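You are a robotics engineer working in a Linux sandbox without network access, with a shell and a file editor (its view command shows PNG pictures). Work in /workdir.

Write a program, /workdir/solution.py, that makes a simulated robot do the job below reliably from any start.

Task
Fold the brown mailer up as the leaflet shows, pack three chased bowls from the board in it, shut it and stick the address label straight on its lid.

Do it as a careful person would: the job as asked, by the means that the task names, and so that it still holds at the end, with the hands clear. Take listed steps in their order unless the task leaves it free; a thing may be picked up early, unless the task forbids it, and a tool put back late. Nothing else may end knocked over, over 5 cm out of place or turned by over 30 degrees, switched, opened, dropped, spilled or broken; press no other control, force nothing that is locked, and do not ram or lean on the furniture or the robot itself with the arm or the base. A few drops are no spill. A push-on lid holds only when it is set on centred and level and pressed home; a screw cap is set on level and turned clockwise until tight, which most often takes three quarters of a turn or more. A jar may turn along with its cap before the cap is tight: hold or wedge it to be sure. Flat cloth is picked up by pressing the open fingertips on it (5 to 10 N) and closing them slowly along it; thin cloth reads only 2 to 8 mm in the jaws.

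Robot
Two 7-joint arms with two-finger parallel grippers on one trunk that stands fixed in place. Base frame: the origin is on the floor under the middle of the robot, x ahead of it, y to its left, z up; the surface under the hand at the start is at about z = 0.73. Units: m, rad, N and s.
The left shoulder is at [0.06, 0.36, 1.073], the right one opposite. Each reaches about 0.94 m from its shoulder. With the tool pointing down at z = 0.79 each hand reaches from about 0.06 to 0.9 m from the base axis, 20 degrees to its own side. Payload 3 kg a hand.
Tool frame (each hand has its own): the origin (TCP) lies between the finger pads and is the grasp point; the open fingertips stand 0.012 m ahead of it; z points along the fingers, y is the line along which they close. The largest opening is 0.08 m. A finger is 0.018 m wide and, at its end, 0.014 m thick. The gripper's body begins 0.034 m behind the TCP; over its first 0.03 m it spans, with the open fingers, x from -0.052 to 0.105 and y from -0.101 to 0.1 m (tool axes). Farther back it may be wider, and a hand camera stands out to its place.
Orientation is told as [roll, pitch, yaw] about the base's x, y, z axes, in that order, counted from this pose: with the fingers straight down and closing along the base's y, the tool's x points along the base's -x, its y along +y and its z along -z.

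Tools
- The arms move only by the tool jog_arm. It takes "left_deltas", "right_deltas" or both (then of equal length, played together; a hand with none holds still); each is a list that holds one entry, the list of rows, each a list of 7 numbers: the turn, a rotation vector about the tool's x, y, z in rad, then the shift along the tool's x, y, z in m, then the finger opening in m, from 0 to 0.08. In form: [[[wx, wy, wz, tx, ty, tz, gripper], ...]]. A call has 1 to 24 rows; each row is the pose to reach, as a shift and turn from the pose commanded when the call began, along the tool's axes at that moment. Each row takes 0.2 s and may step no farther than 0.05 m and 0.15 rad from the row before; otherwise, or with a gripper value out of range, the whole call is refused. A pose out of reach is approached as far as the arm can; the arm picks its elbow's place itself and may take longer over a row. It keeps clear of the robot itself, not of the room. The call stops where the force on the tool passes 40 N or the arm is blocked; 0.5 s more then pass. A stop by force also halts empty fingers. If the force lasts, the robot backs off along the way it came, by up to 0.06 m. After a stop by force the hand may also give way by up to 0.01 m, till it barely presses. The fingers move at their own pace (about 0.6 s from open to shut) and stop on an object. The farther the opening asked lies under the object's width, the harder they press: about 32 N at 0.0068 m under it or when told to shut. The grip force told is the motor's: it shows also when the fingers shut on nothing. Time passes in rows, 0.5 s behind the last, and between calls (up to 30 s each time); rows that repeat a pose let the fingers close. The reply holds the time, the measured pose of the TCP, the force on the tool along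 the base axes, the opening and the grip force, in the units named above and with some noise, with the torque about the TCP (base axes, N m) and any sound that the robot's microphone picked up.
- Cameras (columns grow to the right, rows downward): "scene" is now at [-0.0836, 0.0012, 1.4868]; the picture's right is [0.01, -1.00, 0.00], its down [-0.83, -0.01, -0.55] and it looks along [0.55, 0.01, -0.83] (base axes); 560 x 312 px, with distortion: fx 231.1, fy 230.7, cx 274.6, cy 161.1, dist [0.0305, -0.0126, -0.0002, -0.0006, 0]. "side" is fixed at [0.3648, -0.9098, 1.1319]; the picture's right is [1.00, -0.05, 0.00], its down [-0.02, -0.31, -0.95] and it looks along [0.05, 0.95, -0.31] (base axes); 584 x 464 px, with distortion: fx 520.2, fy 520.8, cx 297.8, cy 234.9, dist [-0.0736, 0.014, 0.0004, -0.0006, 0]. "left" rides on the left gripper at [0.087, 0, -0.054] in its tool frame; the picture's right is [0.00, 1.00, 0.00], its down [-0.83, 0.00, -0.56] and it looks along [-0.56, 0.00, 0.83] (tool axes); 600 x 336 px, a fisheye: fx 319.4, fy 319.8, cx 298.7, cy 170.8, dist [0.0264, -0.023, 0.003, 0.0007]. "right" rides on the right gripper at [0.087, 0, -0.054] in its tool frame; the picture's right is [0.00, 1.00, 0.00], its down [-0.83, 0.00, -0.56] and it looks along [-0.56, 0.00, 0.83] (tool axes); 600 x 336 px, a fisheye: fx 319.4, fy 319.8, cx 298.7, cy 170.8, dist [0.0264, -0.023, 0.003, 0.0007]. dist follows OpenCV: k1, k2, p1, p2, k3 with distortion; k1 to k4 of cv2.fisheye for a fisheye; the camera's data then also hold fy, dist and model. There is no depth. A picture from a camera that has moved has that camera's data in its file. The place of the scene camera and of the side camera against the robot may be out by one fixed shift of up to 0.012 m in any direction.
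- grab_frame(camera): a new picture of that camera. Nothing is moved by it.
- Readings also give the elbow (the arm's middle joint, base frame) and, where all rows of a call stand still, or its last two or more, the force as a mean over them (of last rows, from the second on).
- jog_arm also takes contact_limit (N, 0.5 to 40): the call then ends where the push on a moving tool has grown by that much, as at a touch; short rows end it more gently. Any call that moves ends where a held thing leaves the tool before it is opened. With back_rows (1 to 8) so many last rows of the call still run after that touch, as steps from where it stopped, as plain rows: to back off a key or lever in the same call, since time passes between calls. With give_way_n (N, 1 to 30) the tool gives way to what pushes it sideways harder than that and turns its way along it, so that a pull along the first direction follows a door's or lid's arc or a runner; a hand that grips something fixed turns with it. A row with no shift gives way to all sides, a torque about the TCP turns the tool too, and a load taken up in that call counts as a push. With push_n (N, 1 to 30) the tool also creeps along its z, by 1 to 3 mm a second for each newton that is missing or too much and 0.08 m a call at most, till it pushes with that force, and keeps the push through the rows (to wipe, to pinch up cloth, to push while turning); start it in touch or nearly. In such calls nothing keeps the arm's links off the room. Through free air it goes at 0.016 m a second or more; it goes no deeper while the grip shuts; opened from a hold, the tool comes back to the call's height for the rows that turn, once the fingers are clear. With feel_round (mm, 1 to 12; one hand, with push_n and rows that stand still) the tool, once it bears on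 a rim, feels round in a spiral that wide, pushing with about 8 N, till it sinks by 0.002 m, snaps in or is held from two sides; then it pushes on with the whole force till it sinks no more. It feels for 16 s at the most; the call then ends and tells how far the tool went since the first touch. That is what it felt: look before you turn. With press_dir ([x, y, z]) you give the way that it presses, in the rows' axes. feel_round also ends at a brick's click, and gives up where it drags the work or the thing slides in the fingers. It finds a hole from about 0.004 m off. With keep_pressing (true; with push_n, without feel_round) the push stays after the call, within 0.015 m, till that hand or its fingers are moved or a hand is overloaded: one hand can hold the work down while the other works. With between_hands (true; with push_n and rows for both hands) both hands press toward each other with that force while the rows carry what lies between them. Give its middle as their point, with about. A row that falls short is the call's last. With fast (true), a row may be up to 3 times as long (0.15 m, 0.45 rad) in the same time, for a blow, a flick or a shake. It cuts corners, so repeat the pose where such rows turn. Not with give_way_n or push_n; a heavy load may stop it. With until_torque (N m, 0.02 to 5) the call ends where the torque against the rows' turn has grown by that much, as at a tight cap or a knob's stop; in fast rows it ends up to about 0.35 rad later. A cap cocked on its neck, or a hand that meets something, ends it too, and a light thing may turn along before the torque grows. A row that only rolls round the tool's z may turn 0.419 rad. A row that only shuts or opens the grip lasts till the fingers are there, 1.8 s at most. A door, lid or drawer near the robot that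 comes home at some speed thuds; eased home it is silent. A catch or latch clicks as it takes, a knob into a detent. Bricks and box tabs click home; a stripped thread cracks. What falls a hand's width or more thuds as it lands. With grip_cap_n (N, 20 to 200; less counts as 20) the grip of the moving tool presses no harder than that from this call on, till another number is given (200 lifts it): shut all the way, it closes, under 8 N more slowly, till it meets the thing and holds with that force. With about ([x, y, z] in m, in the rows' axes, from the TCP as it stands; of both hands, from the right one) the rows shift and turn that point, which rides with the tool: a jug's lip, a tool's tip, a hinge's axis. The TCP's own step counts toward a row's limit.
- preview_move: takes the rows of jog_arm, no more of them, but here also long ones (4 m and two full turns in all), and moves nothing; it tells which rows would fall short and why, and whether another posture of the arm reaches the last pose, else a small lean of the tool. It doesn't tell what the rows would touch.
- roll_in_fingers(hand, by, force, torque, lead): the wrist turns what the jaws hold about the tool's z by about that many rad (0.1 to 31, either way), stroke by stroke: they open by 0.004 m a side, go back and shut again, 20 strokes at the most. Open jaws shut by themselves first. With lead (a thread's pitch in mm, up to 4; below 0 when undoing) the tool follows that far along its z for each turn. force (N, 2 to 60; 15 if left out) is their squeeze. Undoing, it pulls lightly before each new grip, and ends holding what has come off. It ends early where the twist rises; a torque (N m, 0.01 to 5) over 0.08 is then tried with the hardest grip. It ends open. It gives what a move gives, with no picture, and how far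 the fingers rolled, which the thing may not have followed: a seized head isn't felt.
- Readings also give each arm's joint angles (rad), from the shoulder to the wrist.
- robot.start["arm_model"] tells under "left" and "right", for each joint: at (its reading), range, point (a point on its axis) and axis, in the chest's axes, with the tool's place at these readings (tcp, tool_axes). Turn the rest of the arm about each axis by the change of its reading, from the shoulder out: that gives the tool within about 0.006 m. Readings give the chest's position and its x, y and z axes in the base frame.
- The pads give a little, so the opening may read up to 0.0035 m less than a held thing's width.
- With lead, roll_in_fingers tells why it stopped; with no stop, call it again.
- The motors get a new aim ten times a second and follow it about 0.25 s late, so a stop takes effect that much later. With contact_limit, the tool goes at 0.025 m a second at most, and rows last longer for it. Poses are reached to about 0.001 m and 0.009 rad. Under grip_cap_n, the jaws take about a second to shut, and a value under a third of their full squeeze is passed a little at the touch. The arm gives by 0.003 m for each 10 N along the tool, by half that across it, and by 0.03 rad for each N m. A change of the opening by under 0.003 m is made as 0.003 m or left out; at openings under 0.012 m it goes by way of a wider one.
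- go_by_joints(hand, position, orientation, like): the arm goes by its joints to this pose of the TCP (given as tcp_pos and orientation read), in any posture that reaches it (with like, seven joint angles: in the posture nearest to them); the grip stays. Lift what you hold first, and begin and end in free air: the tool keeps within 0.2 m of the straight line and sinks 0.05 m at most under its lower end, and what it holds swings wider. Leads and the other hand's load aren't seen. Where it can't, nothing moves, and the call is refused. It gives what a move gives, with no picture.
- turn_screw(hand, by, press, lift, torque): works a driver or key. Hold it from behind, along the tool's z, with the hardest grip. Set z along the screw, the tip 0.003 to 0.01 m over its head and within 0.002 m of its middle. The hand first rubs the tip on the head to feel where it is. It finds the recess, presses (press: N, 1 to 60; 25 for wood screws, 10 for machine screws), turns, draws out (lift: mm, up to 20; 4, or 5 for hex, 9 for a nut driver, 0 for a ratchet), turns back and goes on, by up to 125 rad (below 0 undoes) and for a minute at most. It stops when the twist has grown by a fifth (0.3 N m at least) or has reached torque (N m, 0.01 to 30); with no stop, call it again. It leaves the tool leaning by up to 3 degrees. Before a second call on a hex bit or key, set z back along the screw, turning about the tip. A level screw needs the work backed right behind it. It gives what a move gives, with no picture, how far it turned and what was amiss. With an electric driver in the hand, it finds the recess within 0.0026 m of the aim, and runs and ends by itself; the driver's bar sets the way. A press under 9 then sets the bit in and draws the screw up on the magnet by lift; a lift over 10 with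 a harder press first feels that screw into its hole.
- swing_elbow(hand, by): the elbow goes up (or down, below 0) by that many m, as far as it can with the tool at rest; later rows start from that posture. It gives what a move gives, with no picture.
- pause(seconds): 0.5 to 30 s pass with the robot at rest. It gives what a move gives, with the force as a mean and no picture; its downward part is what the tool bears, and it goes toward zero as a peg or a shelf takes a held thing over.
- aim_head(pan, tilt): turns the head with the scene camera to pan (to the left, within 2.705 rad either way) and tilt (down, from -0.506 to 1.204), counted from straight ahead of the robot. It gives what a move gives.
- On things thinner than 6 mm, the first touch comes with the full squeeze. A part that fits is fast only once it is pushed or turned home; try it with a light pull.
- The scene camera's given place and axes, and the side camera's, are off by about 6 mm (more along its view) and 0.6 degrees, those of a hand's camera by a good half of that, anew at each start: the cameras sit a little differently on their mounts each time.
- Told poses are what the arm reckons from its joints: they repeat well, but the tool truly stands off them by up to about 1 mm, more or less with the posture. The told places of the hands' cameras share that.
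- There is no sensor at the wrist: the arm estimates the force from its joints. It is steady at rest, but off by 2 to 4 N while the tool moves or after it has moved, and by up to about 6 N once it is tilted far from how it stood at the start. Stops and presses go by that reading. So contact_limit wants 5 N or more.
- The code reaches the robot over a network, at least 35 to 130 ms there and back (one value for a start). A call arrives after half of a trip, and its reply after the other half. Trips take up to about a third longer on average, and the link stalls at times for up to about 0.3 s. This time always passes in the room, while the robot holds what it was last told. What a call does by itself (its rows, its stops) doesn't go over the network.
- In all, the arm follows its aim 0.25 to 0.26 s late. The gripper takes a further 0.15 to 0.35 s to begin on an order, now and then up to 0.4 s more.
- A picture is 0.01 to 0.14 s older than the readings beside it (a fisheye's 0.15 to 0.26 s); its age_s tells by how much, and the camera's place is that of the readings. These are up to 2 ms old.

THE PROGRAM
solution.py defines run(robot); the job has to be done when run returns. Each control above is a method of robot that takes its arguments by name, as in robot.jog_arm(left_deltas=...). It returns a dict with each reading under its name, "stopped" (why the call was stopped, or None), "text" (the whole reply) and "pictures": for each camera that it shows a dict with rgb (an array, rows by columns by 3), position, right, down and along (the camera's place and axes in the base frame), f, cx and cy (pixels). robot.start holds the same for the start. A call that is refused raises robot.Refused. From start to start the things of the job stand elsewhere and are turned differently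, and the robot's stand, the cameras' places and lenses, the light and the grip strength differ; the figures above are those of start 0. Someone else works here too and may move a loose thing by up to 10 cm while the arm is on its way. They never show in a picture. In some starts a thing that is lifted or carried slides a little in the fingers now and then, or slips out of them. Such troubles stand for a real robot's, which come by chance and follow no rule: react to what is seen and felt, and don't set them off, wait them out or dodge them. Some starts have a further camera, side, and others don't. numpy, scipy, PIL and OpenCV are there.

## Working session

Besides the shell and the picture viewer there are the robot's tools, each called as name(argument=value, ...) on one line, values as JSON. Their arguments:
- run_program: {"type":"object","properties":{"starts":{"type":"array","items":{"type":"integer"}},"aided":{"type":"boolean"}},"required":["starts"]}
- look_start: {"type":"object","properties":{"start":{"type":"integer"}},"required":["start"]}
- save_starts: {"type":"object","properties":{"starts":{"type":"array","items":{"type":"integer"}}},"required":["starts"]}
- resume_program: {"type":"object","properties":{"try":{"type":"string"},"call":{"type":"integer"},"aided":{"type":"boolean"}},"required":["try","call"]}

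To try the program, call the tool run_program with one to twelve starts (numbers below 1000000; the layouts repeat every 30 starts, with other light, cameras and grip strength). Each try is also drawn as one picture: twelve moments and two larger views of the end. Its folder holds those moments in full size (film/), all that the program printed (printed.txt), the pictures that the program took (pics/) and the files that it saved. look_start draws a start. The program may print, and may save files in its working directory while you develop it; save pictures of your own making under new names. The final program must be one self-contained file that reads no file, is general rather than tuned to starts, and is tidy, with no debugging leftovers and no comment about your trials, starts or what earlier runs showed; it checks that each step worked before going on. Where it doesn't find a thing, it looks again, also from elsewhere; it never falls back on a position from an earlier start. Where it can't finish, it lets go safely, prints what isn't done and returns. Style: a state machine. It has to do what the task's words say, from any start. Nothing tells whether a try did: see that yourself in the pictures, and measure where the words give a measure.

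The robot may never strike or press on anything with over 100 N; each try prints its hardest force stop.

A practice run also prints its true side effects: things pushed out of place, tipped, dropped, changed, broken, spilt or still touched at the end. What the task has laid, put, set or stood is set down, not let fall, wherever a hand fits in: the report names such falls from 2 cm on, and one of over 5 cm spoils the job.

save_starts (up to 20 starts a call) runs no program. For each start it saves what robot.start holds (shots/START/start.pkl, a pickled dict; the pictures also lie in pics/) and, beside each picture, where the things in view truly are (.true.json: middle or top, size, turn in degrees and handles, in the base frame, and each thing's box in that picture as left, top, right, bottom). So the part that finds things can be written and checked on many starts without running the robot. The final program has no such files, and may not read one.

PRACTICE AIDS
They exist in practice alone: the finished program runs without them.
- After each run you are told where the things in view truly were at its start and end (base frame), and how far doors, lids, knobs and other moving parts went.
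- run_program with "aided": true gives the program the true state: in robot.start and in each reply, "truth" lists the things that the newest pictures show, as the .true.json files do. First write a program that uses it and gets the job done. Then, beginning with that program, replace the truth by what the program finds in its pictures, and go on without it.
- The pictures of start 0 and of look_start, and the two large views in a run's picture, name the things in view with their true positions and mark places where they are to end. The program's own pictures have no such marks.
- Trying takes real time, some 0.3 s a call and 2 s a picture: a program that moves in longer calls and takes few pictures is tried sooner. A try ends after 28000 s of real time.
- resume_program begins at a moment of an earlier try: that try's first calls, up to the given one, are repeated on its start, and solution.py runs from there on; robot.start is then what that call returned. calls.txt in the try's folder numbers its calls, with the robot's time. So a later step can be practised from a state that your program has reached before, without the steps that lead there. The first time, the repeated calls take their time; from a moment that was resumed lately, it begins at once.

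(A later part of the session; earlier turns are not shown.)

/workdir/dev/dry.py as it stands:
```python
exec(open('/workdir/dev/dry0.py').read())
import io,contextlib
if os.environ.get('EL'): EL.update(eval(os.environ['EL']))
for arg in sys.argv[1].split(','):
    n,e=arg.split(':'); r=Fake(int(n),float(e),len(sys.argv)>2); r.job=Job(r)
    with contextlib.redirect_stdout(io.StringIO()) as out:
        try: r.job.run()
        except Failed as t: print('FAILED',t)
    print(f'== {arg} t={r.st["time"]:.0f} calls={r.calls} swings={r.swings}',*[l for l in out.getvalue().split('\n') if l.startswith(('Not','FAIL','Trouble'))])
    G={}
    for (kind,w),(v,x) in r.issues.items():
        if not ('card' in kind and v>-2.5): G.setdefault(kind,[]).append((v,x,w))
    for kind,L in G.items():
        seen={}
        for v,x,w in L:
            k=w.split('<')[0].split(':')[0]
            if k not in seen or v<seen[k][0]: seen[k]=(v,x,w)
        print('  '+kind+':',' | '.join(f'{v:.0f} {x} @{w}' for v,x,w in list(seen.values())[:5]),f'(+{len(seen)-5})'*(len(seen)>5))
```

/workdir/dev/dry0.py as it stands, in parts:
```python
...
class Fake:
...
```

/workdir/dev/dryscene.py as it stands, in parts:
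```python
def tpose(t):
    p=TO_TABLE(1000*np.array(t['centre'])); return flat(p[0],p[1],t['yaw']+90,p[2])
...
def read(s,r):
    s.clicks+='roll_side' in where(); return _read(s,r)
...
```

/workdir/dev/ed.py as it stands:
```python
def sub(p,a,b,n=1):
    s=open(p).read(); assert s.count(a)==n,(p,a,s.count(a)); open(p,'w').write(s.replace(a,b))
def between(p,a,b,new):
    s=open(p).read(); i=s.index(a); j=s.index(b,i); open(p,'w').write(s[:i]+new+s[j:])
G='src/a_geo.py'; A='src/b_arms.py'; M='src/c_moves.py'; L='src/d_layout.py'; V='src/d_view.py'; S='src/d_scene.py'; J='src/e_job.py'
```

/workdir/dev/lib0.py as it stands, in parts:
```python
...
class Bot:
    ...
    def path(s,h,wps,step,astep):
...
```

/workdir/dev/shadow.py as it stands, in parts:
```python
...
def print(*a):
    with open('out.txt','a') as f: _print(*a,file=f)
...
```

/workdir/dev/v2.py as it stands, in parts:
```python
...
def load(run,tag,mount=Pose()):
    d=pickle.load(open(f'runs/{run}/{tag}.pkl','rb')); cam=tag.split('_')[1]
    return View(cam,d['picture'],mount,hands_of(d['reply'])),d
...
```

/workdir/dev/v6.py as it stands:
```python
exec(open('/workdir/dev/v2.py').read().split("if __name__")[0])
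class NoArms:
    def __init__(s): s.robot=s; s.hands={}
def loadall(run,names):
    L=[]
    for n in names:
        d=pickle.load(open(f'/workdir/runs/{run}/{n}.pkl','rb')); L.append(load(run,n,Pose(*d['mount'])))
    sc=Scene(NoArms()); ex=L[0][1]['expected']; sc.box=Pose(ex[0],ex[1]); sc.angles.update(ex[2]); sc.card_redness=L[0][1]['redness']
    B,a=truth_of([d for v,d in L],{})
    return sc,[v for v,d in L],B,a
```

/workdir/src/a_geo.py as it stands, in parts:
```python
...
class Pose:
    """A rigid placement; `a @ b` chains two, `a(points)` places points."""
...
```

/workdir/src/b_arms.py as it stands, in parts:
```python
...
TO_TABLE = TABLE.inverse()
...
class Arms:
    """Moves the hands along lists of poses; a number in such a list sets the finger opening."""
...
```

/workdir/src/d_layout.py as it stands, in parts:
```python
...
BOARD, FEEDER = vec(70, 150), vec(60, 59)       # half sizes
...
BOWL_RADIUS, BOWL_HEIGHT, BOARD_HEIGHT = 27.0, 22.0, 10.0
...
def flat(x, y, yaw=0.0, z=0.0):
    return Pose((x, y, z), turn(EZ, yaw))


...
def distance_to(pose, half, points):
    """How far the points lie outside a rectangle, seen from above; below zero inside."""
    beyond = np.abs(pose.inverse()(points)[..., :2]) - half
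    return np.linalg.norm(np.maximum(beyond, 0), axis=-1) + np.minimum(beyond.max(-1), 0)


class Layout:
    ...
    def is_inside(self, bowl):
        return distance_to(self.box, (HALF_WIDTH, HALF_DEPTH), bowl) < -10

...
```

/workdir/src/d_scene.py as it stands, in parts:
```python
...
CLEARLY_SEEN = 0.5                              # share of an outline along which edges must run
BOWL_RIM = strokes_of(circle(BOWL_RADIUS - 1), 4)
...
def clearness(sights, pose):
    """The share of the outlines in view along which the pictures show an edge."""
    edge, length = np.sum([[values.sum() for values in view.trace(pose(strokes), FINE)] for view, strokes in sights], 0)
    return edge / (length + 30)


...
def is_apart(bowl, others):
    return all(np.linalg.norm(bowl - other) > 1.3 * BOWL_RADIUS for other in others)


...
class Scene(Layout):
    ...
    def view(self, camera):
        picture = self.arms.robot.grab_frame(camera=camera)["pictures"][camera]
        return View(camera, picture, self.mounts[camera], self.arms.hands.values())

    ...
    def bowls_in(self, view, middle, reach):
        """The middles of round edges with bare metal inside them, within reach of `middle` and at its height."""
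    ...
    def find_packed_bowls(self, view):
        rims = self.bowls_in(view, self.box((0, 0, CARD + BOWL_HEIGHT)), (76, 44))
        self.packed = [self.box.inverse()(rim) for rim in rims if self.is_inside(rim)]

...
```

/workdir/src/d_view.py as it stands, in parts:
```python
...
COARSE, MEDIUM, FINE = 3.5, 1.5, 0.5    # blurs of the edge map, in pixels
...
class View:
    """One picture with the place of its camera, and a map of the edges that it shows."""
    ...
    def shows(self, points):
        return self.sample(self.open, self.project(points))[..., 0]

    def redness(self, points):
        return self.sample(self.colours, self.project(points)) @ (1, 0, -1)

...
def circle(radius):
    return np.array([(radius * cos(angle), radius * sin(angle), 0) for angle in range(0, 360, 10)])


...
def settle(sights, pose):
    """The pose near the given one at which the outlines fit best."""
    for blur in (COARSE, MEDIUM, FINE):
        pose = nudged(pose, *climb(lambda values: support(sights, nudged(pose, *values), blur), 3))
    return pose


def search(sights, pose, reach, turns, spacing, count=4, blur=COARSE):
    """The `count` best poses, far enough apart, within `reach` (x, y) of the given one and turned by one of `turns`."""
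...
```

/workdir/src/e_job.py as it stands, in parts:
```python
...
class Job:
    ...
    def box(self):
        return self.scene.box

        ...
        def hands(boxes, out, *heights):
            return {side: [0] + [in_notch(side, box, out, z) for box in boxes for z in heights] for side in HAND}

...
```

View /workdir/v/s.png

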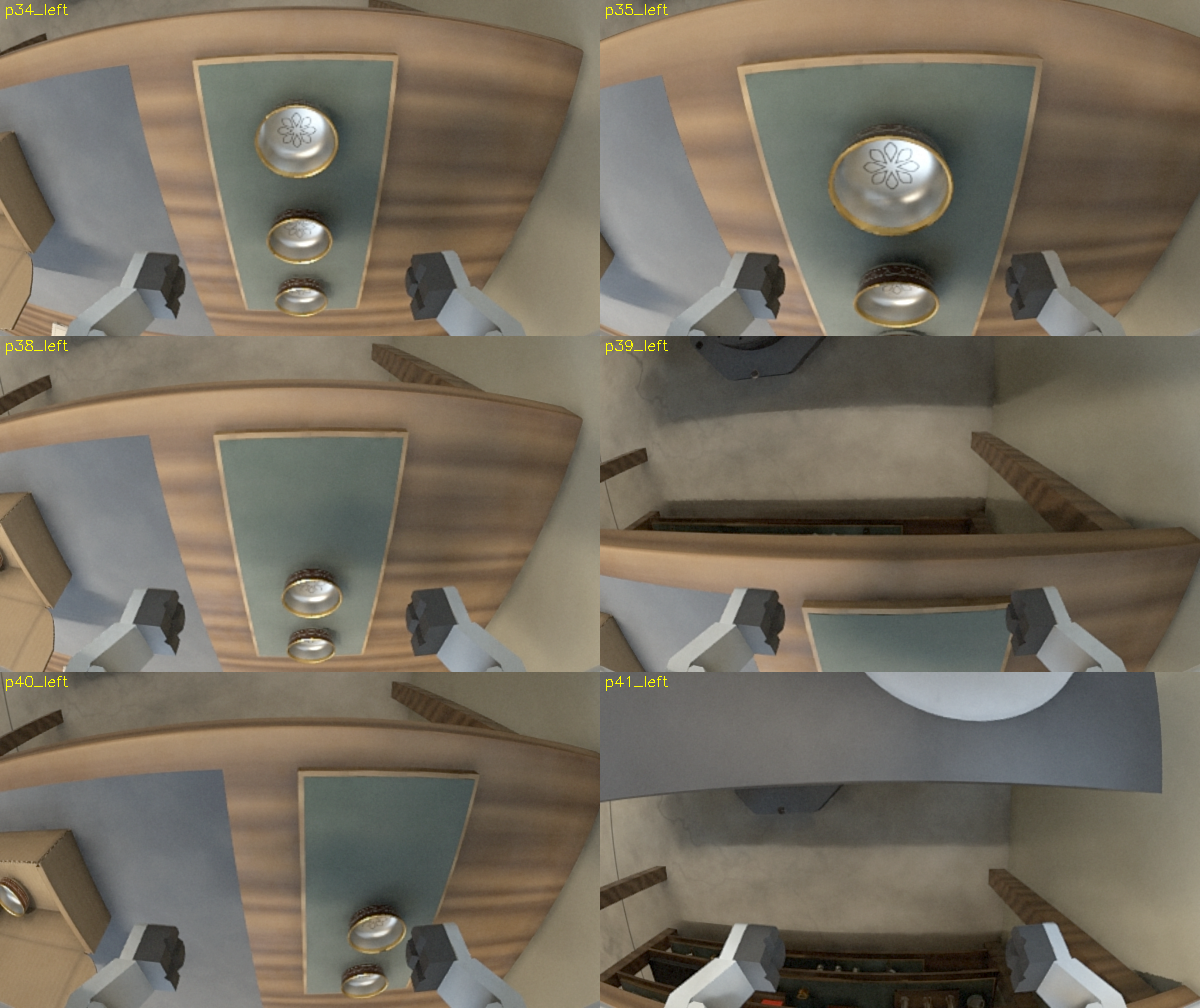

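```bash
cd /workdir && sed -n 1,40p dev/v2.py | cut -c1-200; cat > dev/v9.py <<'E'
exec(open('/workdir/dev/v6.py').read())
import glob
def feats(sc,view,middle,reach,T):
    sights=[(view,BOWL_RIM)]; seen=[]
    for pose in [settle(sights,p) for p in search(sights,Pose(middle),reach,[0],4,10,MEDIUM)]:
        if not is_apart(pose.p,seen): continue
        seen.append(pose.p); c=clearness(sights,pose)
        if c<0.35: continue
        e=min([np.linalg.norm((pose.p-t)[:2]) for t in T]+[999]); r=lambda k:np.median(view.redness(pose(circle(k))))
        yield e<8,round(e),round(c,2),round(view.shows(pose(circle(27))).mean(),2),round(r(14)-sc.card_redness[view.camera],2),round(max(r(25),r(26))-r(14),2),pose.p.round()
R=[]
for run in ('074_start7','074_start19'):
    for f in sorted(glob.glob(f'/workdir/runs/{run}/p*_left.pkl')):
        d=pickle.load(open(f,'rb')); w=d['where']
        if not ('find_bowl' in w or 'look_into' in w): continue
        sc,(v,),B,a=loadall(run,[os.path.basename(f)[:-4]])
        T=[TO_TABLE(1000*np.array(t['centre'])) for t in d['truth'] if 'bowl' in t['name']]
        if 'find_bowl' in w:
            x,y,_=v.pose((0,0,v.pose.p[2])); R+=[(*o,f[-12:-9]) for o in feats(sc,v,(x,y+40,32),(200,180),T)]
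        else: R+=[(*o,f[-12:-9]+'in') for o in feats(sc,v,sc.box((0,0,25)),(76,44),T)]
for r in sorted(R,key=lambda r:(r[0],r[2])): print(*r)
E
python3 dev/v9.py
```

```text
exec(open('/workdir/dev/v0.py').read())
O=Outline()
def load(run,tag,mount=Pose()):
    d=pickle.load(open(f'runs/{run}/{tag}.pkl','rb')); cam=tag.split('_')[1]
    return View(cam,d['picture'],mount,hands_of(d['reply'])),d
def truth_of(ds,angles):
    B=None; a=dict(angles)
    for d in ds:
        for t in d['truth'] or []:
            if t['name']=='brown mailer': B=tpose(t); B.p[2]=0
            elif 'now' in t and t['name'].startswith('brown'): a[TN[t['name'][13:]]]=t['now']
    return B,a
if __name__=='__main__' and len(sys.argv)>1:
    run=sys.argv[1]; ims=[]
    for tag in sys.argv[2:]:
        v,d=load(run,tag); B,a=truth_of([d],d['expected'][2])
        t=time.time(); st=O.seen_from(B.inverse()(v.pose.p),a); t1=time.time()-t
        P=settle([(v,st)],B); e,l=v.trace(P(st),FINE)
        print(tag,err(P,B),f'{e.sum():.0f}/{l.sum():.0f} {t1*1000:.1f}ms {time.time()-t:.2f}s')
        ims.append(draw(v,P(st),k=1.3))
    sheet(ims)
False 114 0.37 0.95 -0.07 0.05 [-68. 535.  25.] p36in
False 146 0.38 0.72 -0.53 0.06 [-420.  400.   32.] p39
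False 112 0.38 1.0 0.03 0.01 [-59. 488.  25.] p52in
False 122 0.38 0.86 -0.08 0.08 [-76. 545.  25.] p36in
False 50 0.4 1.0 0.11 -0.0 [ 56. 480.  25.] p52in
False 92 0.41 1.0 0.19 -0.0 [-289.  698.   32.] p34
False 106 0.41 1.0 0.09 -0.01 [-49. 483.  25.] p36in
False 114 0.42 1.0 0.03 0.02 [-59. 483.  25.] p36in
False 179 0.43 0.61 0.19 -0.05 [-571.  556.   32.] p35
False 233 0.43 0.56 -0.41 -0.0 [-185.  436.   32.] p39
False 213 0.43 0.42 -0.41 0.0 [-273.  366.   32.] p43
False 205 0.44 0.58 0.1 -0.06 [-571.  441.   32.] p39
False 277 0.44 0.75 0.13 -0.1 [-235.  315.   32.] p43
False 112 0.44 1.0 0.03 0.0 [-59. 490.  25.] p47in
False 363 0.45 1.0 -0.15 -0.02 [-137.  215.   32.] p43
False 67 0.45 1.0 0.09 -0.01 [  4. 479.  25.] p36in
False 69 0.45 1.0 0.08 -0.01 [ -2. 481.  25.] p40in
False 56 0.45 1.0 0.09 -0.02 [-58. 478.  25.] p44in
False 50 0.46 1.0 0.11 -0.0 [ 56. 480.  25.] p47in
False 206 0.46 1.0 0.26 0.01 [-391.  915.   32.] p42
False 179 0.46 1.0 0.28 0.03 [-428.  881.   32.] p42
False 156 0.47 0.28 -0.06 -0.24 [-309.  411.   32.] p39
False 103 0.47 1.0 0.15 -0.01 [-291.  647.   32.] p42
False 169 0.47 0.76 0.18 0.01 [-255.  822.   32.] p38
False 86 0.47 1.0 0.22 -0.0 [-369.  794.   32.] p43
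False 87 0.48 1.0 0.13 -0.02 [-308.  651.   32.] p34
False 137 0.48 1.0 0.18 -0.02 [-256.  766.   32.] p34
False 208 0.48 1.0 0.24 0.0 [-354.  915.   32.] p42
False 442 0.49 0.39 -0.41 0.0 [-335.  105.   32.] p41
False 27 0.49 0.49 -0.14 -0.27 [-380.  519.   32.] p42
False 147 0.49 0.68 0.19 -0.05 [-514.  647.   32.] p35
False 180 0.49 0.74 0.21 -0.01 [-298.  869.   32.] p42
False 97 0.49 0.69 0.2 -0.02 [-332.  793.   32.] p43
False 88 0.5 1.0 0.13 -0.01 [-307.  647.   32.] p38
False 242 0.5 0.28 -0.41 0.0 [-227.  365.   32.] p43
False 97 0.51 1.0 0.14 -0.0 [-297.  645.   32.] p49
False 99 0.51 1.0 0.15 0.0 [-296.  647.   32.] p54
False 120 0.51 1.0 0.22 -0.0 [-351.  825.   32.] p38
False 101 0.52 1.0 0.08 -0.04 [-296.  515.   32.] p44
False 84 0.53 1.0 0.02 -0.02 [-308.  537.   32.] p38
False 89 0.53 0.65 0.25 -0.01 [-483.  645.   32.] p38
False 95 0.53 1.0 0.14 0.0 [-299.  647.   32.] p40
False 267 0.53 0.67 -0.17 0.0 [-91. 300.  32.] p42
False 99 0.53 1.0 0.15 -0.01 [-296.  646.   32.] p44
False 273 0.53 0.67 -0.17 -0.0 [-110.  305.   32.] p49
False 146 0.53 0.94 0.19 -0.01 [-264.  621.   32.] p42
False 97 0.55 1.0 0.08 -0.04 [-306.  597.   32.] p38
False 93 0.55 1.0 0.05 0.01 [-299.  537.   32.] p40
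False 282 0.55 0.67 -0.17 0.0 [-129.  307.   32.] p40
False 273 0.55 0.67 -0.17 -0.01 [-109.  304.   32.] p54
False 100 0.56 1.0 0.07 -0.01 [-293.  536.   32.] p42
False 97 0.56 1.0 0.07 -0.0 [-296.  536.   32.] p54
False 70 0.56 0.34 -0.57 0.0 [-401.  776.   32.] p39
False 327 0.57 0.63 -0.09 0.0 [-122.  248.   32.] p41
False 96 0.57 1.0 0.05 0.03 [-296.  537.   32.] p49
False 67 0.57 0.33 -0.57 0.0 [-364.  774.   32.] p39
False 273 0.58 0.67 -0.17 0.0 [-110.  304.   32.] p44
False 89 0.58 1.0 0.16 -0.04 [-256.  593.   32.] p34
False 90 0.59 0.27 0.02 -0.41 [-312.  584.   32.] p35
False 109 0.59 1.0 0.12 -0.01 [-294.  596.   32.] p42
False 106 0.59 1.0 0.11 -0.01 [-297.  596.   32.] p49
False 106 0.59 1.0 0.11 -0.01 [-296.  597.   32.] p54
False 83 0.59 0.5 0.11 -0.01 [-260.  588.   32.] p35
False 103 0.6 1.0 0.1 -0.0 [-299.  597.   32.] p40
False 262 0.6 0.5 -0.41 0.07 [-344.  285.   32.] p41
False 331 0.6 0.33 -0.36 0.02 [-184.  286.   32.] p41
False 107 0.6 1.0 0.11 -0.0 [-296.  596.   32.] p44
False 90 0.6 1.0 0.2 -0.02 [-260.  607.   32.] p38
False 58 0.6 0.78 0.23 0.01 [-416.  755.   32.] p43
False 161 0.61 0.52 0.26 -0.08 [-533.  761.   32.] p38
False 81 0.61 0.69 0.17 -0.01 [-300.  703.   32.] p39
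False 134 0.61 0.59 0.23 -0.02 [-515.  718.   32.] p39
False 128 0.62 0.14 -0.41 0.0 [-459.  340.   32.] p35
False 302 0.63 0.39 -0.41 0.0 [-188.  319.   32.] p39
False 57 0.64 1.0 0.18 0.02 [-430.  681.   32.] p34
False 94 0.64 0.78 0.08 -0.03 [-307.  602.   32.] p34
False 283 0.67 0.31 -0.39 -0.01 [-276.  285.   32.] p41
False 167 0.67 0.28 -0.57 0.0 [-428.  869.   32.] p43
False 172 0.67 0.26 -0.57 0.0 [-313.  867.   32.] p43
False 314 0.69 0.46 -0.41 0.0 [-88. 244.  32.] p43
False 191 0.69 0.5 -0.28 -0.16 [-127.  522.   32.] p35
False 159 0.7 0.25 -0.57 0.0 [-379.  868.   32.] p43
False 268 0.73 0.66 -0.09 -0.0 [-88. 297.  32.] p43
False 375 0.74 0.43 -0.41 0.0 [-123.  194.   32.] p41
False 34 0.78 0.33 -0.25 -0.15 [-378.  675.   32.] p35
False 388 0.8 0.58 -0.36 -0.01 [-228.  192.   32.] p43
False 38 0.81 0.35 -0.41 0.0 [-396.  601.   32.] p35
False 326 1.23 0.25 -0.41 0.0 [-324.  224.   32.] p39
True 4 0.81 0.43 -0.25 0.29 [-395.  635.   32.] p42
True 5 0.84 1.0 -0.26 0.47 [-46. 529.  25.] p44in
True 5 0.85 1.0 -0.27 0.64 [-48. 528.  25.] p40in
True 1 0.86 0.47 -0.29 0.4 [-392.  542.   32.] p44
True 1 0.86 0.47 -0.26 0.34 [-391.  542.   32.] p54
True 1 0.87 1.0 -0.27 0.45 [-395.  637.   32.] p34
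True 2 0.87 0.75 -0.28 0.51 [-393.  636.   32.] p49
True 4 0.89 1.0 -0.32 0.67 [ 44. 528.  25.] p40in
True 1 0.9 0.46 -0.27 0.36 [-392.  542.   32.] p49
True 3 0.9 1.0 -0.19 0.51 [ 42. 528.  25.] p52in
True 6 0.9 1.0 -0.24 0.56 [-379.  703.   32.] p34
True 2 0.91 0.73 -0.3 0.5 [-394.  636.   32.] p54
True 3 0.92 1.0 -0.31 0.62 [-394.  447.   32.] p35
True 3 0.94 1.0 -0.26 0.63 [ 42. 527.  25.] p36in
True 3 0.94 1.0 -0.24 0.65 [-382.  706.   32.] p43
True 4 0.94 1.0 -0.24 0.53 [ 43. 528.  25.] p44in
True 4 0.95 0.69 -0.31 0.47 [-395.  635.   32.] p44
True 3 0.95 1.0 -0.28 0.62 [ 42. 527.  25.] p47in
True 3 0.95 1.0 -0.27 0.65 [-351.  616.   32.] p39
True 5 0.97 1.0 -0.24 0.54 [ 43. 528.  25.] p36in
True 5 0.98 1.0 -0.21 0.5 [-380.  704.   32.] p38
True 3 1.0 1.0 -0.28 0.59 [-320.  526.   32.] p34
True 1 1.0 1.0 -0.29 0.51 [ -2. 498.  25.] p44in
True 2 1.01 1.0 -0.22 0.47 [-394.  636.   32.] p40
True 2 1.02 1.0 -0.35 0.53 [-393.  447.   32.] p34
True 2 1.02 1.0 -0.27 0.52 [-395.  636.   32.] p38
True 2 1.02 0.71 -0.29 0.57 [-393.  541.   32.] p40
True 1 1.03 1.0 -0.26 0.48 [-393.  542.   32.] p38
True 3 1.03 1.0 -0.26 0.64 [-320.  527.   32.] p35
True 3 1.05 1.0 -0.25 0.58 [-381.  706.   32.] p42
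True 3 1.06 1.0 -0.26 0.52 [-351.  616.   32.] p38
True 4 1.07 1.0 -0.23 0.52 [-350.  615.   32.] p34
True 2 1.08 1.0 -0.24 0.56 [-394.  542.   32.] p34
True 2 1.1 1.0 -0.25 0.59 [-394.  543.   32.] p35
True 3 1.12 1.0 -0.22 0.62 [-350.  616.   32.] p35
True 5 1.12 1.0 -0.19 0.6 [-381.  704.   32.] p39
```

```bash
cd /workdir && python3 - <<'E'
exec(open('dev/ed.py').read())
between(S,'    def bowls_in(','    def find_packed_bowls(','''    def bowls_in(self, view, middle, reach):
        """The middles of golden rims with silver inside them, within reach of `middle` and at its height."""
        def redness(pose, radius):
            return np.median(view.redness(pose(circle(radius))))

        sights, rims = [(view, BOWL_RIM)], []
        poses = [settle(sights, pose) for pose in search(sights, Pose(middle), reach, [0], 4, 10, MEDIUM)]
        for pose in sorted(poses, key=lambda pose: -clearness(sights, pose)):
            golden = max(redness(pose, 25), redness(pose, 26)) > redness(pose, 14) + 0.2
            if golden and clearness(sights, pose) > CLEARLY_SEEN and is_apart(pose.p, rims):
                rims.append(pose.p)
        return rims

    def find_loose_bowls(self, view):
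        """Updates the bowls outside the mailer, as far as the view covers them."""
        def covered(bowl):
            return distance_to(flat(x, y), reach, bowl) < 0 and view.shows(bowl + circle(BOWL_RADIUS)).mean() > 0.8

        x, y, _ = view.pose((0, 0, view.pose.p[2])) + (0, 40, 0)
        reach, seen = (200, 180), []
        for z in (BOARD_HEIGHT, 0):
            seen += [rim for rim in self.bowls_in(view, (x, y, z + BOWL_HEIGHT), reach)
                     if (distance_to(self.board, BOARD, rim) < 0) == (z > 0)
                     and rim[1] > self.edge and not self.is_inside(rim) and is_apart(rim, seen)]
        self.loose = seen + [bowl for bowl in self.loose if is_apart(bowl, seen) and not covered(bowl)]

''')
E
cat > dev/v10.py <<'E'
exec(open('/workdir/dev/dry0.py').read())
for n in range(30):
    f=Fake(n,0,False); arms=Arms(f); o=[]
    for cam in ('left',):
        v=View(cam,f.start['pictures'][cam],Pose(),arms.hands.values())
        for t in f.start['truth']:
            if 'bowl' in t['name']:
                p=Pose(tpose(t).p+(0,0,11))
                if v.shows(p(circle(27))).mean()>0.9:
                    p=settle([(v,BOWL_RIM)],p); r=lambda k:np.median(v.redness(p(circle(k))))
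                    o.append(f'{max(r(25),r(26))-r(14):.2f}/{clearness([(v,BOWL_RIM)],p):.1f}')
    print(n,*o,end=' | ')
E
python3 dev/v10.py
```

```text
0 0.41/1.1 0.45/1.1 | 1 0.46/1.0 0.40/1.1 0.30/1.0 | 2 0.37/0.8 0.34/0.7 0.26/0.8 | 3 0.32/0.8 0.31/1.0 | 4 0.44/1.0 0.36/1.0 | 5 0.39/1.1 0.31/0.9 0.35/0.8 | 6 0.41/0.9 0.35/0.9 0.39/1.0 | 7 0.37/0.9 0.27/0.9 0.39/0.9 | 8 0.37/0.9 0.26/0.8 | 9 0.31/0.8 0.31/0.7 0.30/0.7 | 10 0.36/0.9 0.29/0.8 0.37/0.9 | 11 0.34/0.7 0.29/0.8 0.18/0.9 | 12 0.42/1.0 0.34/0.8 0.40/1.0 | 13 0.33/0.9 0.25/1.1 | 14 0.32/0.8 0.39/1.0 | 15 0.36/1.0 0.28/1.0 0.32/0.8 | 16 0.36/0.9 0.26/1.0 0.25/0.8 | 17 0.45/1.0 0.32/1.0 | 18 0.45/0.9 0.41/0.9 0.30/1.0 | 19 0.35/0.9 0.38/1.1 0.33/0.9 | 20 0.34/0.9 | 21 0.42/0.9 0.21/0.8 0.30/0.7 | 22 0.40/1.0 0.44/0.9 0.39/0.9 | 23 0.50/0.9 0.53/1.0 0.43/1.0 | 24 0.34/1.0 | 25 0.34/0.9 0.31/0.9 0.40/0.8 | 26 0.44/1.1 0.44/1.0 0.45/1.0 | 27 0.40/0.8 0.33/0.9 | 28 0.37/0.9 0.44/0.9 0.37/0.9 | 29 0.36/0.9 0.31/0.9 0.41/1.0 | 
```

```bash
cd /workdir && sed -i 's/> redness(pose, 14) + 0.2$/> redness(pose, 14) + 0.15/' src/d_scene.py && grep -n "golden =" src/d_scene.py && python3 dev/dry.py 19:414 | head -5 && dev/mk3
```

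```text
173:            golden = max(redness(pose, 25), redness(pose, 26)) > redness(pose, 14) + 0.15
== 19:414 t=815 calls=273 swings=110
  gap: 19 body/body @fold_tuck:9<succeeds:2 
```

run_program(starts=[0,21,14,7,15,5,9,27,17,20], aided=true)

```text
start 0: the program ran to its end; ended at 440 s after 217 calls; force stops 0; side effects: none; picture: runs/082_start0/film.png
truly, at the start (base frame, m): brown mailer middle [0.393, 0.005, 0.731], turned -53.0 degrees; chased bowl middle [0.536, 0.386, 0.751], turned -75.0 degrees; brown mailer inside top [0.396, 0.008, 0.733], turned -53.0 degrees; chased bowl middle [0.444, 0.362, 0.751], turned -75.0 degrees; chased bowl middle [0.353, 0.338, 0.751], turned -75.0 degrees; address label middle [0.427, -0.37, 0.805], turned -116.0 degrees; board middle [0.444, 0.362, 0.735], turned -75.0 degrees; leaflet middle [0.825, 0.06, 0.863], turned -78.0 degrees; brown mailer right inner wall middle [0.507, -0.146, 0.731], turned to 0.0 degrees (shut 90.0, open 0.0); brown mailer right back ear middle [0.536, -0.045, 0.731], turned to 0.0 degrees (shut 90.0, open 0.0); brown mailer right wall top middle [0.489, -0.122, 0.731], turned to 0.0 degrees (shut 90.0, open 0.0); brown mailer right lid wing middle [0.597, 0.019, 0.731], turned to 0.0 degrees (shut 90.0, open 0.0); brown mailer left lid wing middle [0.463, 0.197, 0.731], turned to 0.0 degrees (shut 90.0, open 0.0); brown mailer right outer wall middle [0.471, -0.098, 0.731], turned to -0.0 degrees (shut 90.0, open 0.0); brown mailer left back ear middle [0.385, 0.157, 0.731], turned to 0.0 degrees (shut 90.0, open 0.0); brown mailer left inner wall middle [0.279, 0.157, 0.731], turned to 0.0 degrees (shut 90.0, open 0.0)
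truly, at the end (base frame, m): brown mailer middle [0.316, 0.002, 0.732], turned -90.0 degrees; chased bowl middle [0.536, 0.386, 0.751], turned -75.0 degrees; brown mailer inside top [0.32, 0.002, 0.733], turned -90.0 degrees; chased bowl middle [0.444, 0.362, 0.751], turned -75.0 degrees; chased bowl middle [0.353, 0.338, 0.751], turned -75.0 degrees; address label middle [0.427, -0.37, 0.805], turned -116.0 degrees; brown mailer right wall top middle [0.316, -0.158, 0.732], turned to 0.0 degrees (shut 90.0, open 0.0); brown mailer left wall top middle [0.315, 0.162, 0.732], turned to 0.0 degrees (shut 90.0, open 0.0); brown mailer right inner wall middle [0.317, -0.188, 0.732], turned to 0.0 degrees (shut 90.0, open 0.0); brown mailer right outer wall middle [0.316, -0.128, 0.732], turned to -0.0 degrees (shut 90.0, open 0.0); brown mailer left inner wall middle [0.315, 0.191, 0.732], turned to 0.0 degrees (shut 90.0, open 0.0); brown mailer left outer wall middle [0.315, 0.132, 0.732], turned to 0.0 degrees (shut 90.0, open 0.0); brown mailer left back ear middle [0.399, 0.128, 0.732], turned to 0.0 degrees (shut 90.0, open 0.0); brown mailer right back ear middle [0.401, -0.124, 0.732], turned to -0.0 degrees (shut 90.0, open 0.0); brown mailer right front ear middle [0.232, -0.125, 0.732], turned to 0.1 degrees (shut 90.0, open 0.0); brown mailer left front ear middle [0.231, 0.127, 0.732], turned to 0.1 degrees (shut 90.0, open 0.0)
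truly, parts that move: brown mailer right inner wall turns from 90 (shut) to 0 (open) degrees: 0 at the start, 0 to 0 on the way, 0 at the end; brown mailer right back ear turns from 90 (shut) to 0 (open) degrees: 0 at the start, 0 to 0.1 on the way, -0 at the end; brown mailer right wall top turns from 90 (shut) to 0 (open) degrees: 0 at the start, 0 to 0 on the way, 0 at the end; brown mailer right lid wing turns from 90 (shut) to 0 (open) degrees: 0 at the start, 0 to 0.1 on the way, 0.1 at the end; brown mailer left lid wing turns from 90 (shut) to 0 (open) degrees: 0 at the start, 0 to 0 on the way, 0 at the end; brown mailer right outer wall turns from 90 (shut) to 0 (open) degrees: -0 at the start, -0 to -0 on the way, -0 at the end; brown mailer left back ear turns from 90 (shut) to 0 (open) degrees: 0 at the start, 0 to 0 on the way, 0 at the end; brown mailer left inner wall turns from 90 (shut) to 0 (open) degrees: 0 at the start, 0 to 0 on the way, 0 at the end

start 21: the program ran to its end; ended at 355 s after 189 calls; force stops 1, the hardest at 184 N; side effects: none; picture: runs/082_start21/film.png
truly, at the start (base frame, m): brown mailer middle [0.616, 0.13, 0.731], turned -79.0 degrees; chased bowl middle [0.662, 0.46, 0.751], turned -77.0 degrees; brown mailer inside top [0.62, 0.131, 0.733], turned -79.0 degrees; chased bowl middle [0.755, 0.482, 0.751], turned -77.0 degrees; chased bowl middle [0.847, 0.503, 0.751], turned -77.0 degrees; address label middle [0.7, -0.219, 0.805], turned -83.0 degrees; brown mailer right outer wall middle [0.641, 0.003, 0.731], turned to -0.0 degrees (shut 90.0, open 0.0); brown mailer right wall top middle [0.647, -0.026, 0.731], turned to 0.0 degrees (shut 90.0, open 0.0); brown mailer right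 inner wall middle [0.653, -0.055, 0.731], turned to 0.0 degrees (shut 90.0, open 0.0); brown mailer right back ear middle [0.723, 0.024, 0.731], turned to 0.0 degrees (shut 90.0, open 0.0); brown mailer left inner wall middle [0.579, 0.316, 0.731], turned to 0.0 degrees (shut 90.0, open 0.0); brown mailer right front ear middle [0.558, -0.009, 0.731], turned to -0.0 degrees (shut 90.0, open 0.0); brown mailer left wall top middle [0.585, 0.287, 0.731], turned to 0.0 degrees (shut 90.0, open 0.0); brown mailer left front ear middle [0.509, 0.237, 0.731], turned to -0.0 degrees (shut 90.0, open 0.0); brown mailer back wall middle [0.7, 0.147, 0.731], turned to -0.0 degrees (shut 90.0, open 0.0); brown mailer right lid wing middle [0.806, 0.055, 0.731], turned to 0.0 degrees (shut 90.0, open 0.0)
truly, at the end (base frame, m): brown mailer middle [0.496, 0.08, 0.732], turned -112.0 degrees; chased bowl middle [0.662, 0.46, 0.751], turned -77.0 degrees; brown mailer inside top [0.5, 0.078, 0.733], turned -112.0 degrees; chased bowl middle [0.755, 0.482, 0.751], turned -77.0 degrees; chased bowl middle [0.847, 0.503, 0.751], turned -77.0 degrees; address label middle [0.7, -0.219, 0.805], turned -83.0 degrees; brown mailer right front ear middle [0.384, -0.008, 0.756], turned to -27.4 degrees (shut 90.0, open 0.0); brown mailer left front ear middle [0.474, 0.22, 0.756], turned to -27.9 degrees (shut 90.0, open 0.0); brown mailer right lid wing middle [0.568, -0.068, 0.824], turned to -1.4 degrees (shut 90.0, open 0.0); brown mailer right inner wall middle [0.427, -0.096, 0.731], turned to -0.1 degrees (shut 90.0, open 0.0); brown mailer right wall top middle [0.437, -0.069, 0.731], turned to -0.1 degrees (shut 90.0, open 0.0); brown mailer right outer wall middle [0.448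, -0.041, 0.731], turned to -0.2 degrees (shut 90.0, open 0.0); brown mailer right back ear middle [0.518, -0.064, 0.752], turned to 0.3 degrees (shut 90.0, open 0.0); brown mailer front wall middle [0.441, 0.102, 0.758], turned to 88.8 degrees (shut 90.0, open 0.0); brown mailer left outer wall middle [0.544, 0.201, 0.732], turned to 0.0 degrees (shut 90.0, open 0.0); brown mailer lid middle [0.608, 0.036, 0.823], turned to 1.0 degrees (shut 90.0, open 0.0)
truly, parts that move: brown mailer right outer wall turns from 90 (shut) to 0 (open) degrees: -0 at the start, -0.2 to 0.6 on the way, -0.2 at the end; brown mailer right wall top turns from 90 (shut) to 0 (open) degrees: 0 at the start, -0.1 to 0 on the way, -0.1 at the end; brown mailer right inner wall turns from 90 (shut) to 0 (open) degrees: 0 at the start, -0.1 to 0 on the way, -0.1 at the end; brown mailer right back ear turns from 90 (shut) to 0 (open) degrees: 0 at the start, 0 to 0.5 on the way, 0.3 at the end; brown mailer left inner wall turns from 90 (shut) to 0 (open) degrees: 0 at the start, 0 to 0.2 on the way, 0.1 at the end; brown mailer right front ear turns from 90 (shut) to 0 (open) degrees: -0 at the start, -58.7 to -0 on the way, -27.4 at the end; brown mailer left wall top turns from 90 (shut) to 0 (open) degrees: 0 at the start, -0.2 to 0.9 on the way, -0.1 at the end; brown mailer left front ear turns from 90 (shut) to 0 (open) degrees: -0 at the start, -58.7 to 1.3 on the way, -27.9 at the end

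start 14: the program ran to its end; ended at 950 s after 523 calls; force stops 1, the hardest at 40 N; side effects: parcel label is still touched; picture: runs/082_start14/film.png
truly, at the start (base frame, m): brown mailer middle [0.484, 0.115, 0.731], turned -95.0 degrees; chased bowl middle [0.509, 0.415, 0.751], turned -83.0 degrees; brown mailer inside top [0.488, 0.115, 0.733], turned -95.0 degrees; chased bowl middle [0.603, 0.427, 0.751], turned -83.0 degrees; chased bowl middle [0.415, 0.404, 0.751], turned -83.0 degrees; address label middle [0.33, -0.315, 0.805], turned -116.0 degrees; board middle [0.509, 0.415, 0.735], turned -83.0 degrees; brown mailer right lid wing middle [0.644, -0.011, 0.731], turned to 0.0 degrees (shut 90.0, open 0.0); brown mailer right back ear middle [0.556, -0.018, 0.731], turned to 0.0 degrees (shut 90.0, open 0.0); brown mailer left inner wall middle [0.501, 0.304, 0.731], turned to 0.0 degrees (shut 90.0, open 0.0); brown mailer lid middle [0.652, 0.1, 0.731], turned to -0.0 degrees (shut 90.0, open 0.0); brown mailer left wall top middle [0.498, 0.275, 0.731], turned to 0.0 degrees (shut 90.0, open 0.0); brown mailer tuck flap middle [0.732, 0.092, 0.731], turned to -0.0 degrees (shut 90.0, open 0.0); brown mailer back wall middle [0.569, 0.107, 0.731], turned to -0.0 degrees (shut 90.0, open 0.0); leaflet middle [0.864, 0.124, 0.863], turned -86.0 degrees; brown mailer right outer wall middle [0.471, -0.014, 0.731], turned to -0.0 degrees (shut 90.0, open 0.0)
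truly, at the end (base frame, m): brown mailer middle [0.511, -0.001, 0.731], turned -90.0 degrees; chased bowl middle [0.535, -0.051, 0.744], turned -68.0 degrees; brown mailer inside top [0.515, -0.001, 0.733], turned -90.0 degrees; chased bowl middle [0.538, 0.045, 0.744], turned -94.0 degrees; chased bowl middle [0.502, -0.001, 0.744], turned -83.0 degrees; address label middle [0.316, -0.259, 0.933], turned -116.0 degrees; brown mailer left wall top middle [0.511, 0.099, 0.784], turned to 90.9 degrees (shut 90.0, open 0.0); label feeder middle [0.369, -0.334, 0.767], turned -116.0 degrees; brown mailer left front ear middle [0.477, 0.099, 0.757], turned to 89.5 degrees (shut 90.0, open 0.0); brown mailer left lid wing middle [0.511, 0.091, 0.763], turned to 88.8 degrees (shut 90.0, open 0.0); brown mailer left outer wall middle [0.511, 0.102, 0.758], turned to 89.5 degrees (shut 90.0, open 0.0); brown mailer left inner wall middle [0.511, 0.095, 0.758], turned to 88.4 degrees (shut 90.0, open 0.0); brown mailer left back ear middle [0.543, 0.099, 0.756], turned to 89.5 degrees (shut 90.0, open 0.0); brown mailer lid middle [0.512, -0.001, 0.782], turned to 91.3 degrees (shut 90.0, open 0.0); brown mailer front wall middle [0.452, -0.001, 0.758], turned to 89.3 degrees (shut 90.0, open 0.0); brown mailer tuck flap middle [0.455, -0.001, 0.757], turned to 88.2 degrees (shut 90.0, open 0.0)
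truly, parts that move: brown mailer right lid wing turns from 90 (shut) to 0 (open) degrees: 0 at the start, -6.6 to 151.7 on the way, 88.8 at the end; brown mailer right back ear turns from 90 (shut) to 0 (open) degrees: 0 at the start, -36.9 to 133.9 on the way, 89.5 at the end; brown mailer left inner wall turns from 90 (shut) to 0 (open) degrees: 0 at the start, 0 to 108.2 on the way, 88.4 at the end; brown mailer lid turns from 90 (shut) to 0 (open) degrees: -0 at the start, -1.4 to 91.3 on the way, 91.3 at the end; brown mailer left wall top turns from 90 (shut) to 0 (open) degrees: 0 at the start, -0.1 to 98.9 on the way, 90.9 at the end; brown mailer tuck flap turns from 90 (shut) to 0 (open) degrees: -0 at the start, -0.2 to 127.3 on the way, 88.2 at the end; brown mailer back wall turns from 90 (shut) to 0 (open) degrees: -0 at the start, -0 to 150.6 on the way, 91 at the end; brown mailer right outer wall turns from 90 (shut) to 0 (open) degrees: -0 at the start, -0 to 90.5 on the way, 89.5 at the end

start 7: the program ran to its end; ended at 683 s after 361 calls; force stops 17, the hardest at 49 N; side effects: none; picture: runs/082_start7/film.png
truly, at the start (base frame, m): brown mailer middle [0.562, 0.033, 0.731], turned -54.0 degrees; chased bowl middle [0.448, 0.391, 0.751], turned -89.0 degrees; brown mailer inside top [0.565, 0.035, 0.733], turned -54.0 degrees; chased bowl middle [0.543, 0.392, 0.751], turned -89.0 degrees; chased bowl middle [0.638, 0.394, 0.751], turned -89.0 degrees; address label middle [0.481, -0.311, 0.805], turned -82.0 degrees; brown mailer right inner wall middle [0.673, -0.12, 0.731], turned to 0.0 degrees (shut 90.0, open 0.0); brown mailer right wall top middle [0.656, -0.097, 0.731], turned to 0.0 degrees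 (shut 90.0, open 0.0); brown mailer right front ear middle [0.567, -0.119, 0.731], turned to -0.0 degrees (shut 90.0, open 0.0); brown mailer right outer wall middle [0.638, -0.073, 0.731], turned to -0.0 degrees (shut 90.0, open 0.0); label feeder middle [0.524, -0.305, 0.767], turned -82.0 degrees; brown mailer right back ear middle [0.704, -0.02, 0.731], turned to 0.0 degrees (shut 90.0, open 0.0); brown mailer front wall middle [0.493, -0.017, 0.731], turned to 0.0 degrees (shut 90.0, open 0.0); board middle [0.543, 0.392, 0.735], turned -89.0 degrees; brown mailer back wall middle [0.631, 0.083, 0.731], turned to -0.0 degrees (shut 90.0, open 0.0); brown mailer right lid wing middle [0.766, 0.043, 0.731], turned to 0.0 degrees (shut 90.0, open 0.0)
truly, at the end (base frame, m): brown mailer middle [0.493, -0.01, 0.731], turned -90.0 degrees; chased bowl middle [0.448, 0.391, 0.751], turned -89.0 degrees; brown mailer inside top [0.497, -0.01, 0.733], turned -90.0 degrees; chased bowl middle [0.543, 0.392, 0.751], turned -89.0 degrees; chased bowl middle [0.638, 0.394, 0.751], turned -89.0 degrees; address label middle [0.481, -0.311, 0.805], turned -82.0 degrees; brown mailer left inner wall middle [0.493, 0.113, 0.796], turned to 3.5 degrees (shut 90.0, open 0.0); brown mailer right lid wing middle [0.559, -0.121, 0.843], turned to -1.2 degrees (shut 90.0, open 0.0); brown mailer left lid wing middle [0.557, 0.101, 0.843], turned to 0.1 degrees (shut 90.0, open 0.0); brown mailer right front ear middle [0.422, -0.134, 0.756], turned to -26.9 degrees (shut 90.0, open 0.0); brown mailer left wall top middle [0.493, 0.129, 0.772], turned to 75.6 degrees (shut 90.0, open 0.0); brown mailer left front ear middle [0.459, 0.092, 0.757], turned to 84.5 degrees (shut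 90.0, open 0.0); brown mailer tuck flap middle [0.56, -0.01, 0.922], turned to 0.6 degrees (shut 90.0, open 0.0); brown mailer left outer wall middle [0.493, 0.112, 0.75], turned to 44.5 degrees (shut 90.0, open 0.0); brown mailer left back ear middle [0.528, 0.093, 0.758], turned to 82.6 degrees (shut 90.0, open 0.0); brown mailer right wall top middle [0.494, -0.17, 0.732], turned to -0.0 degrees (shut 90.0, open 0.0)
truly, parts that move: brown mailer right inner wall turns from 90 (shut) to 0 (open) degrees: 0 at the start, 0 to 0 on the way, 0 at the end; brown mailer right wall top turns from 90 (shut) to 0 (open) degrees: 0 at the start, 0 to 0 on the way, -0 at the end; brown mailer right front ear turns from 90 (shut) to 0 (open) degrees: -0 at the start, -53 to -0 on the way, -26.9 at the end; brown mailer right outer wall turns from 90 (shut) to 0 (open) degrees: -0 at the start, -0 to 0.6 on the way, 0.1 at the end; brown mailer right back ear turns from 90 (shut) to 0 (open) degrees: 0 at the start, -29.6 to 0.8 on the way, -8.6 at the end; brown mailer front wall turns from 90 (shut) to 0 (open) degrees: 0 at the start, -0.1 to 154.7 on the way, 88.3 at the end; brown mailer back wall turns from 90 (shut) to 0 (open) degrees: -0 at the start, -0.1 to 148.7 on the way, 86.4 at the end; brown mailer right lid wing turns from 90 (shut) to 0 (open) degrees: 0 at the start, -2.7 to 1 on the way, -1.2 at the end

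start 15: the program ran to its end; ended at 424 s after 236 calls; force stops 1, the hardest at 40 N; side effects: none; picture: runs/082_start15/film.png
truly, at the start (base frame, m): brown mailer middle [0.551, 0.034, 0.731], turned -16.0 degrees; chased bowl middle [0.608, 0.445, 0.751], turned -65.0 degrees; brown mailer inside top [0.552, 0.038, 0.733], turned -16.0 degrees; chased bowl middle [0.436, 0.364, 0.751], turned -65.0 degrees; chased bowl middle [0.522, 0.405, 0.751], turned -65.0 degrees; address label middle [0.48, -0.279, 0.805], turned -93.0 degrees; brown mailer right outer wall middle [0.676, -0.002, 0.731], turned to -0.0 degrees (shut 90.0, open 0.0); brown mailer right front ear middle [0.648, -0.082, 0.731], turned to -0.0 degrees (shut 90.0, open 0.0); brown mailer right wall top middle [0.704, -0.01, 0.731], turned to 0.0 degrees (shut 90.0, open 0.0); brown mailer right inner wall middle [0.732, -0.018, 0.731], turned to 0.0 degrees (shut 90.0, open 0.0); brown mailer right back ear middle [0.695, 0.08, 0.731], turned to 0.0 degrees (shut 90.0, open 0.0); brown mailer front wall middle [0.527, -0.048, 0.731], turned to 0.0 degrees (shut 90.0, open 0.0); brown mailer back wall middle [0.574, 0.116, 0.731], turned to -0.0 degrees (shut 90.0, open 0.0); brown mailer left lid wing middle [0.491, 0.229, 0.731], turned to 0.0 degrees (shut 90.0, open 0.0); brown mailer right lid wing middle [0.705, 0.168, 0.731], turned to 0.0 degrees (shut 90.0, open 0.0); board middle [0.522, 0.405, 0.735], turned -65.0 degrees
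truly, at the end (base frame, m): brown mailer middle [0.391, -0.008, 0.732], turned -84.0 degrees; chased bowl middle [0.608, 0.445, 0.751], turned -65.0 degrees; brown mailer inside top [0.395, -0.007, 0.733], turned -84.0 degrees; chased bowl middle [0.436, 0.364, 0.751], turned -65.0 degrees; chased bowl middle [0.522, 0.405, 0.751], turned -65.0 degrees; address label middle [0.48, -0.279, 0.805], turned -93.0 degrees; brown mailer right front ear middle [0.321, -0.142, 0.732], turned to 0.0 degrees (shut 90.0, open 0.0); brown mailer left wall top middle [0.374, 0.151, 0.732], turned to 0.0 degrees (shut 90.0, open 0.0); brown mailer left inner wall middle [0.371, 0.18, 0.732], turned to -0.0 degrees (shut 90.0, open 0.0); brown mailer left front ear middle [0.294, 0.108, 0.732], turned to 0.1 degrees (shut 90.0, open 0.0); brown mailer left outer wall middle [0.377, 0.122, 0.732], turned to 0.0 degrees (shut 90.0, open 0.0); brown mailer right wall top middle [0.408, -0.167, 0.732], turned to 0.0 degrees (shut 90.0, open 0.0); brown mailer right outer wall middle [0.405, -0.137, 0.732], turned to -0.0 degrees (shut 90.0, open 0.0); brown mailer right inner wall middle [0.412, -0.196, 0.732], turned to -0.0 degrees (shut 90.0, open 0.0); brown mailer left back ear middle [0.461, 0.126, 0.732], turned to 0.1 degrees (shut 90.0, open 0.0); brown mailer right back ear middle [0.489, -0.124, 0.732], turned to 0.0 degrees (shut 90.0, open 0.0)
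truly, parts that move: brown mailer right outer wall turns from 90 (shut) to 0 (open) degrees: -0 at the start, -0 to -0 on the way, -0 at the end; brown mailer right front ear turns from 90 (shut) to 0 (open) degrees: -0 at the start, -0 to -0 on the way, 0 at the end; brown mailer right wall top turns from 90 (shut) to 0 (open) degrees: 0 at the start, 0 to 0 on the way, 0 at the end; brown mailer right inner wall turns from 90 (shut) to 0 (open) degrees: 0 at the start, 0 to 0 on the way, -0 at the end; brown mailer right back ear turns from 90 (shut) to 0 (open) degrees: 0 at the start, 0 to 0 on the way, 0 at the end; brown mailer front wall turns from 90 (shut) to 0 (open) degrees: 0 at the start, 0 to 0 on the way, -0 at the end; brown mailer back wall turns from 90 (shut) to 0 (open) degrees: -0 at the start, -0 to -0 on the way, -0 at the end; brown mailer left lid wing turns from 90 (shut) to 0 (open) degrees: 0 at the start, 0 to 0.5 on the way, 0 at the end

start 5: the program ran to its end; ended at 357 s after 190 calls; force stops 2, the hardest at 41 N; side effects: none; picture: runs/082_start5/film.png
truly, at the start (base frame, m): brown mailer middle [0.521, 0.051, 0.731], turned -157.0 degrees; chased bowl middle [0.468, 0.277, 0.751], turned -88.0 degrees; brown mailer inside top [0.523, 0.047, 0.733], turned -157.0 degrees; chased bowl middle [0.563, 0.281, 0.751], turned -88.0 degrees; chased bowl middle [0.658, 0.284, 0.751], turned -88.0 degrees; address label middle [0.376, -0.355, 0.805], turned -110.0 degrees; board middle [0.563, 0.281, 0.735], turned -88.0 degrees; brown mailer front wall middle [0.489, 0.13, 0.731], turned to 0.0 degrees (shut 90.0, open 0.0); brown mailer right back ear middle [0.437, -0.075, 0.731], turned to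 0.0 degrees (shut 90.0, open 0.0); brown mailer left front ear middle [0.605, 0.177, 0.731], turned to -0.0 degrees (shut 90.0, open 0.0); brown mailer right wall top middle [0.374, -0.01, 0.731], turned to 0.0 degrees (shut 90.0, open 0.0); brown mailer right outer wall middle [0.401, 0.001, 0.731], turned to -0.0 degrees (shut 90.0, open 0.0); brown mailer right inner wall middle [0.346, -0.021, 0.731], turned to 0.0 degrees (shut 90.0, open 0.0); brown mailer right lid wing middle [0.484, -0.15, 0.731], turned to 0.0 degrees (shut 90.0, open 0.0); brown mailer right front ear middle [0.373, 0.081, 0.731], turned to -0.0 degrees (shut 90.0, open 0.0); brown mailer back wall middle [0.554, -0.028, 0.731], turned to -0.0 degrees (shut 90.0, open 0.0)
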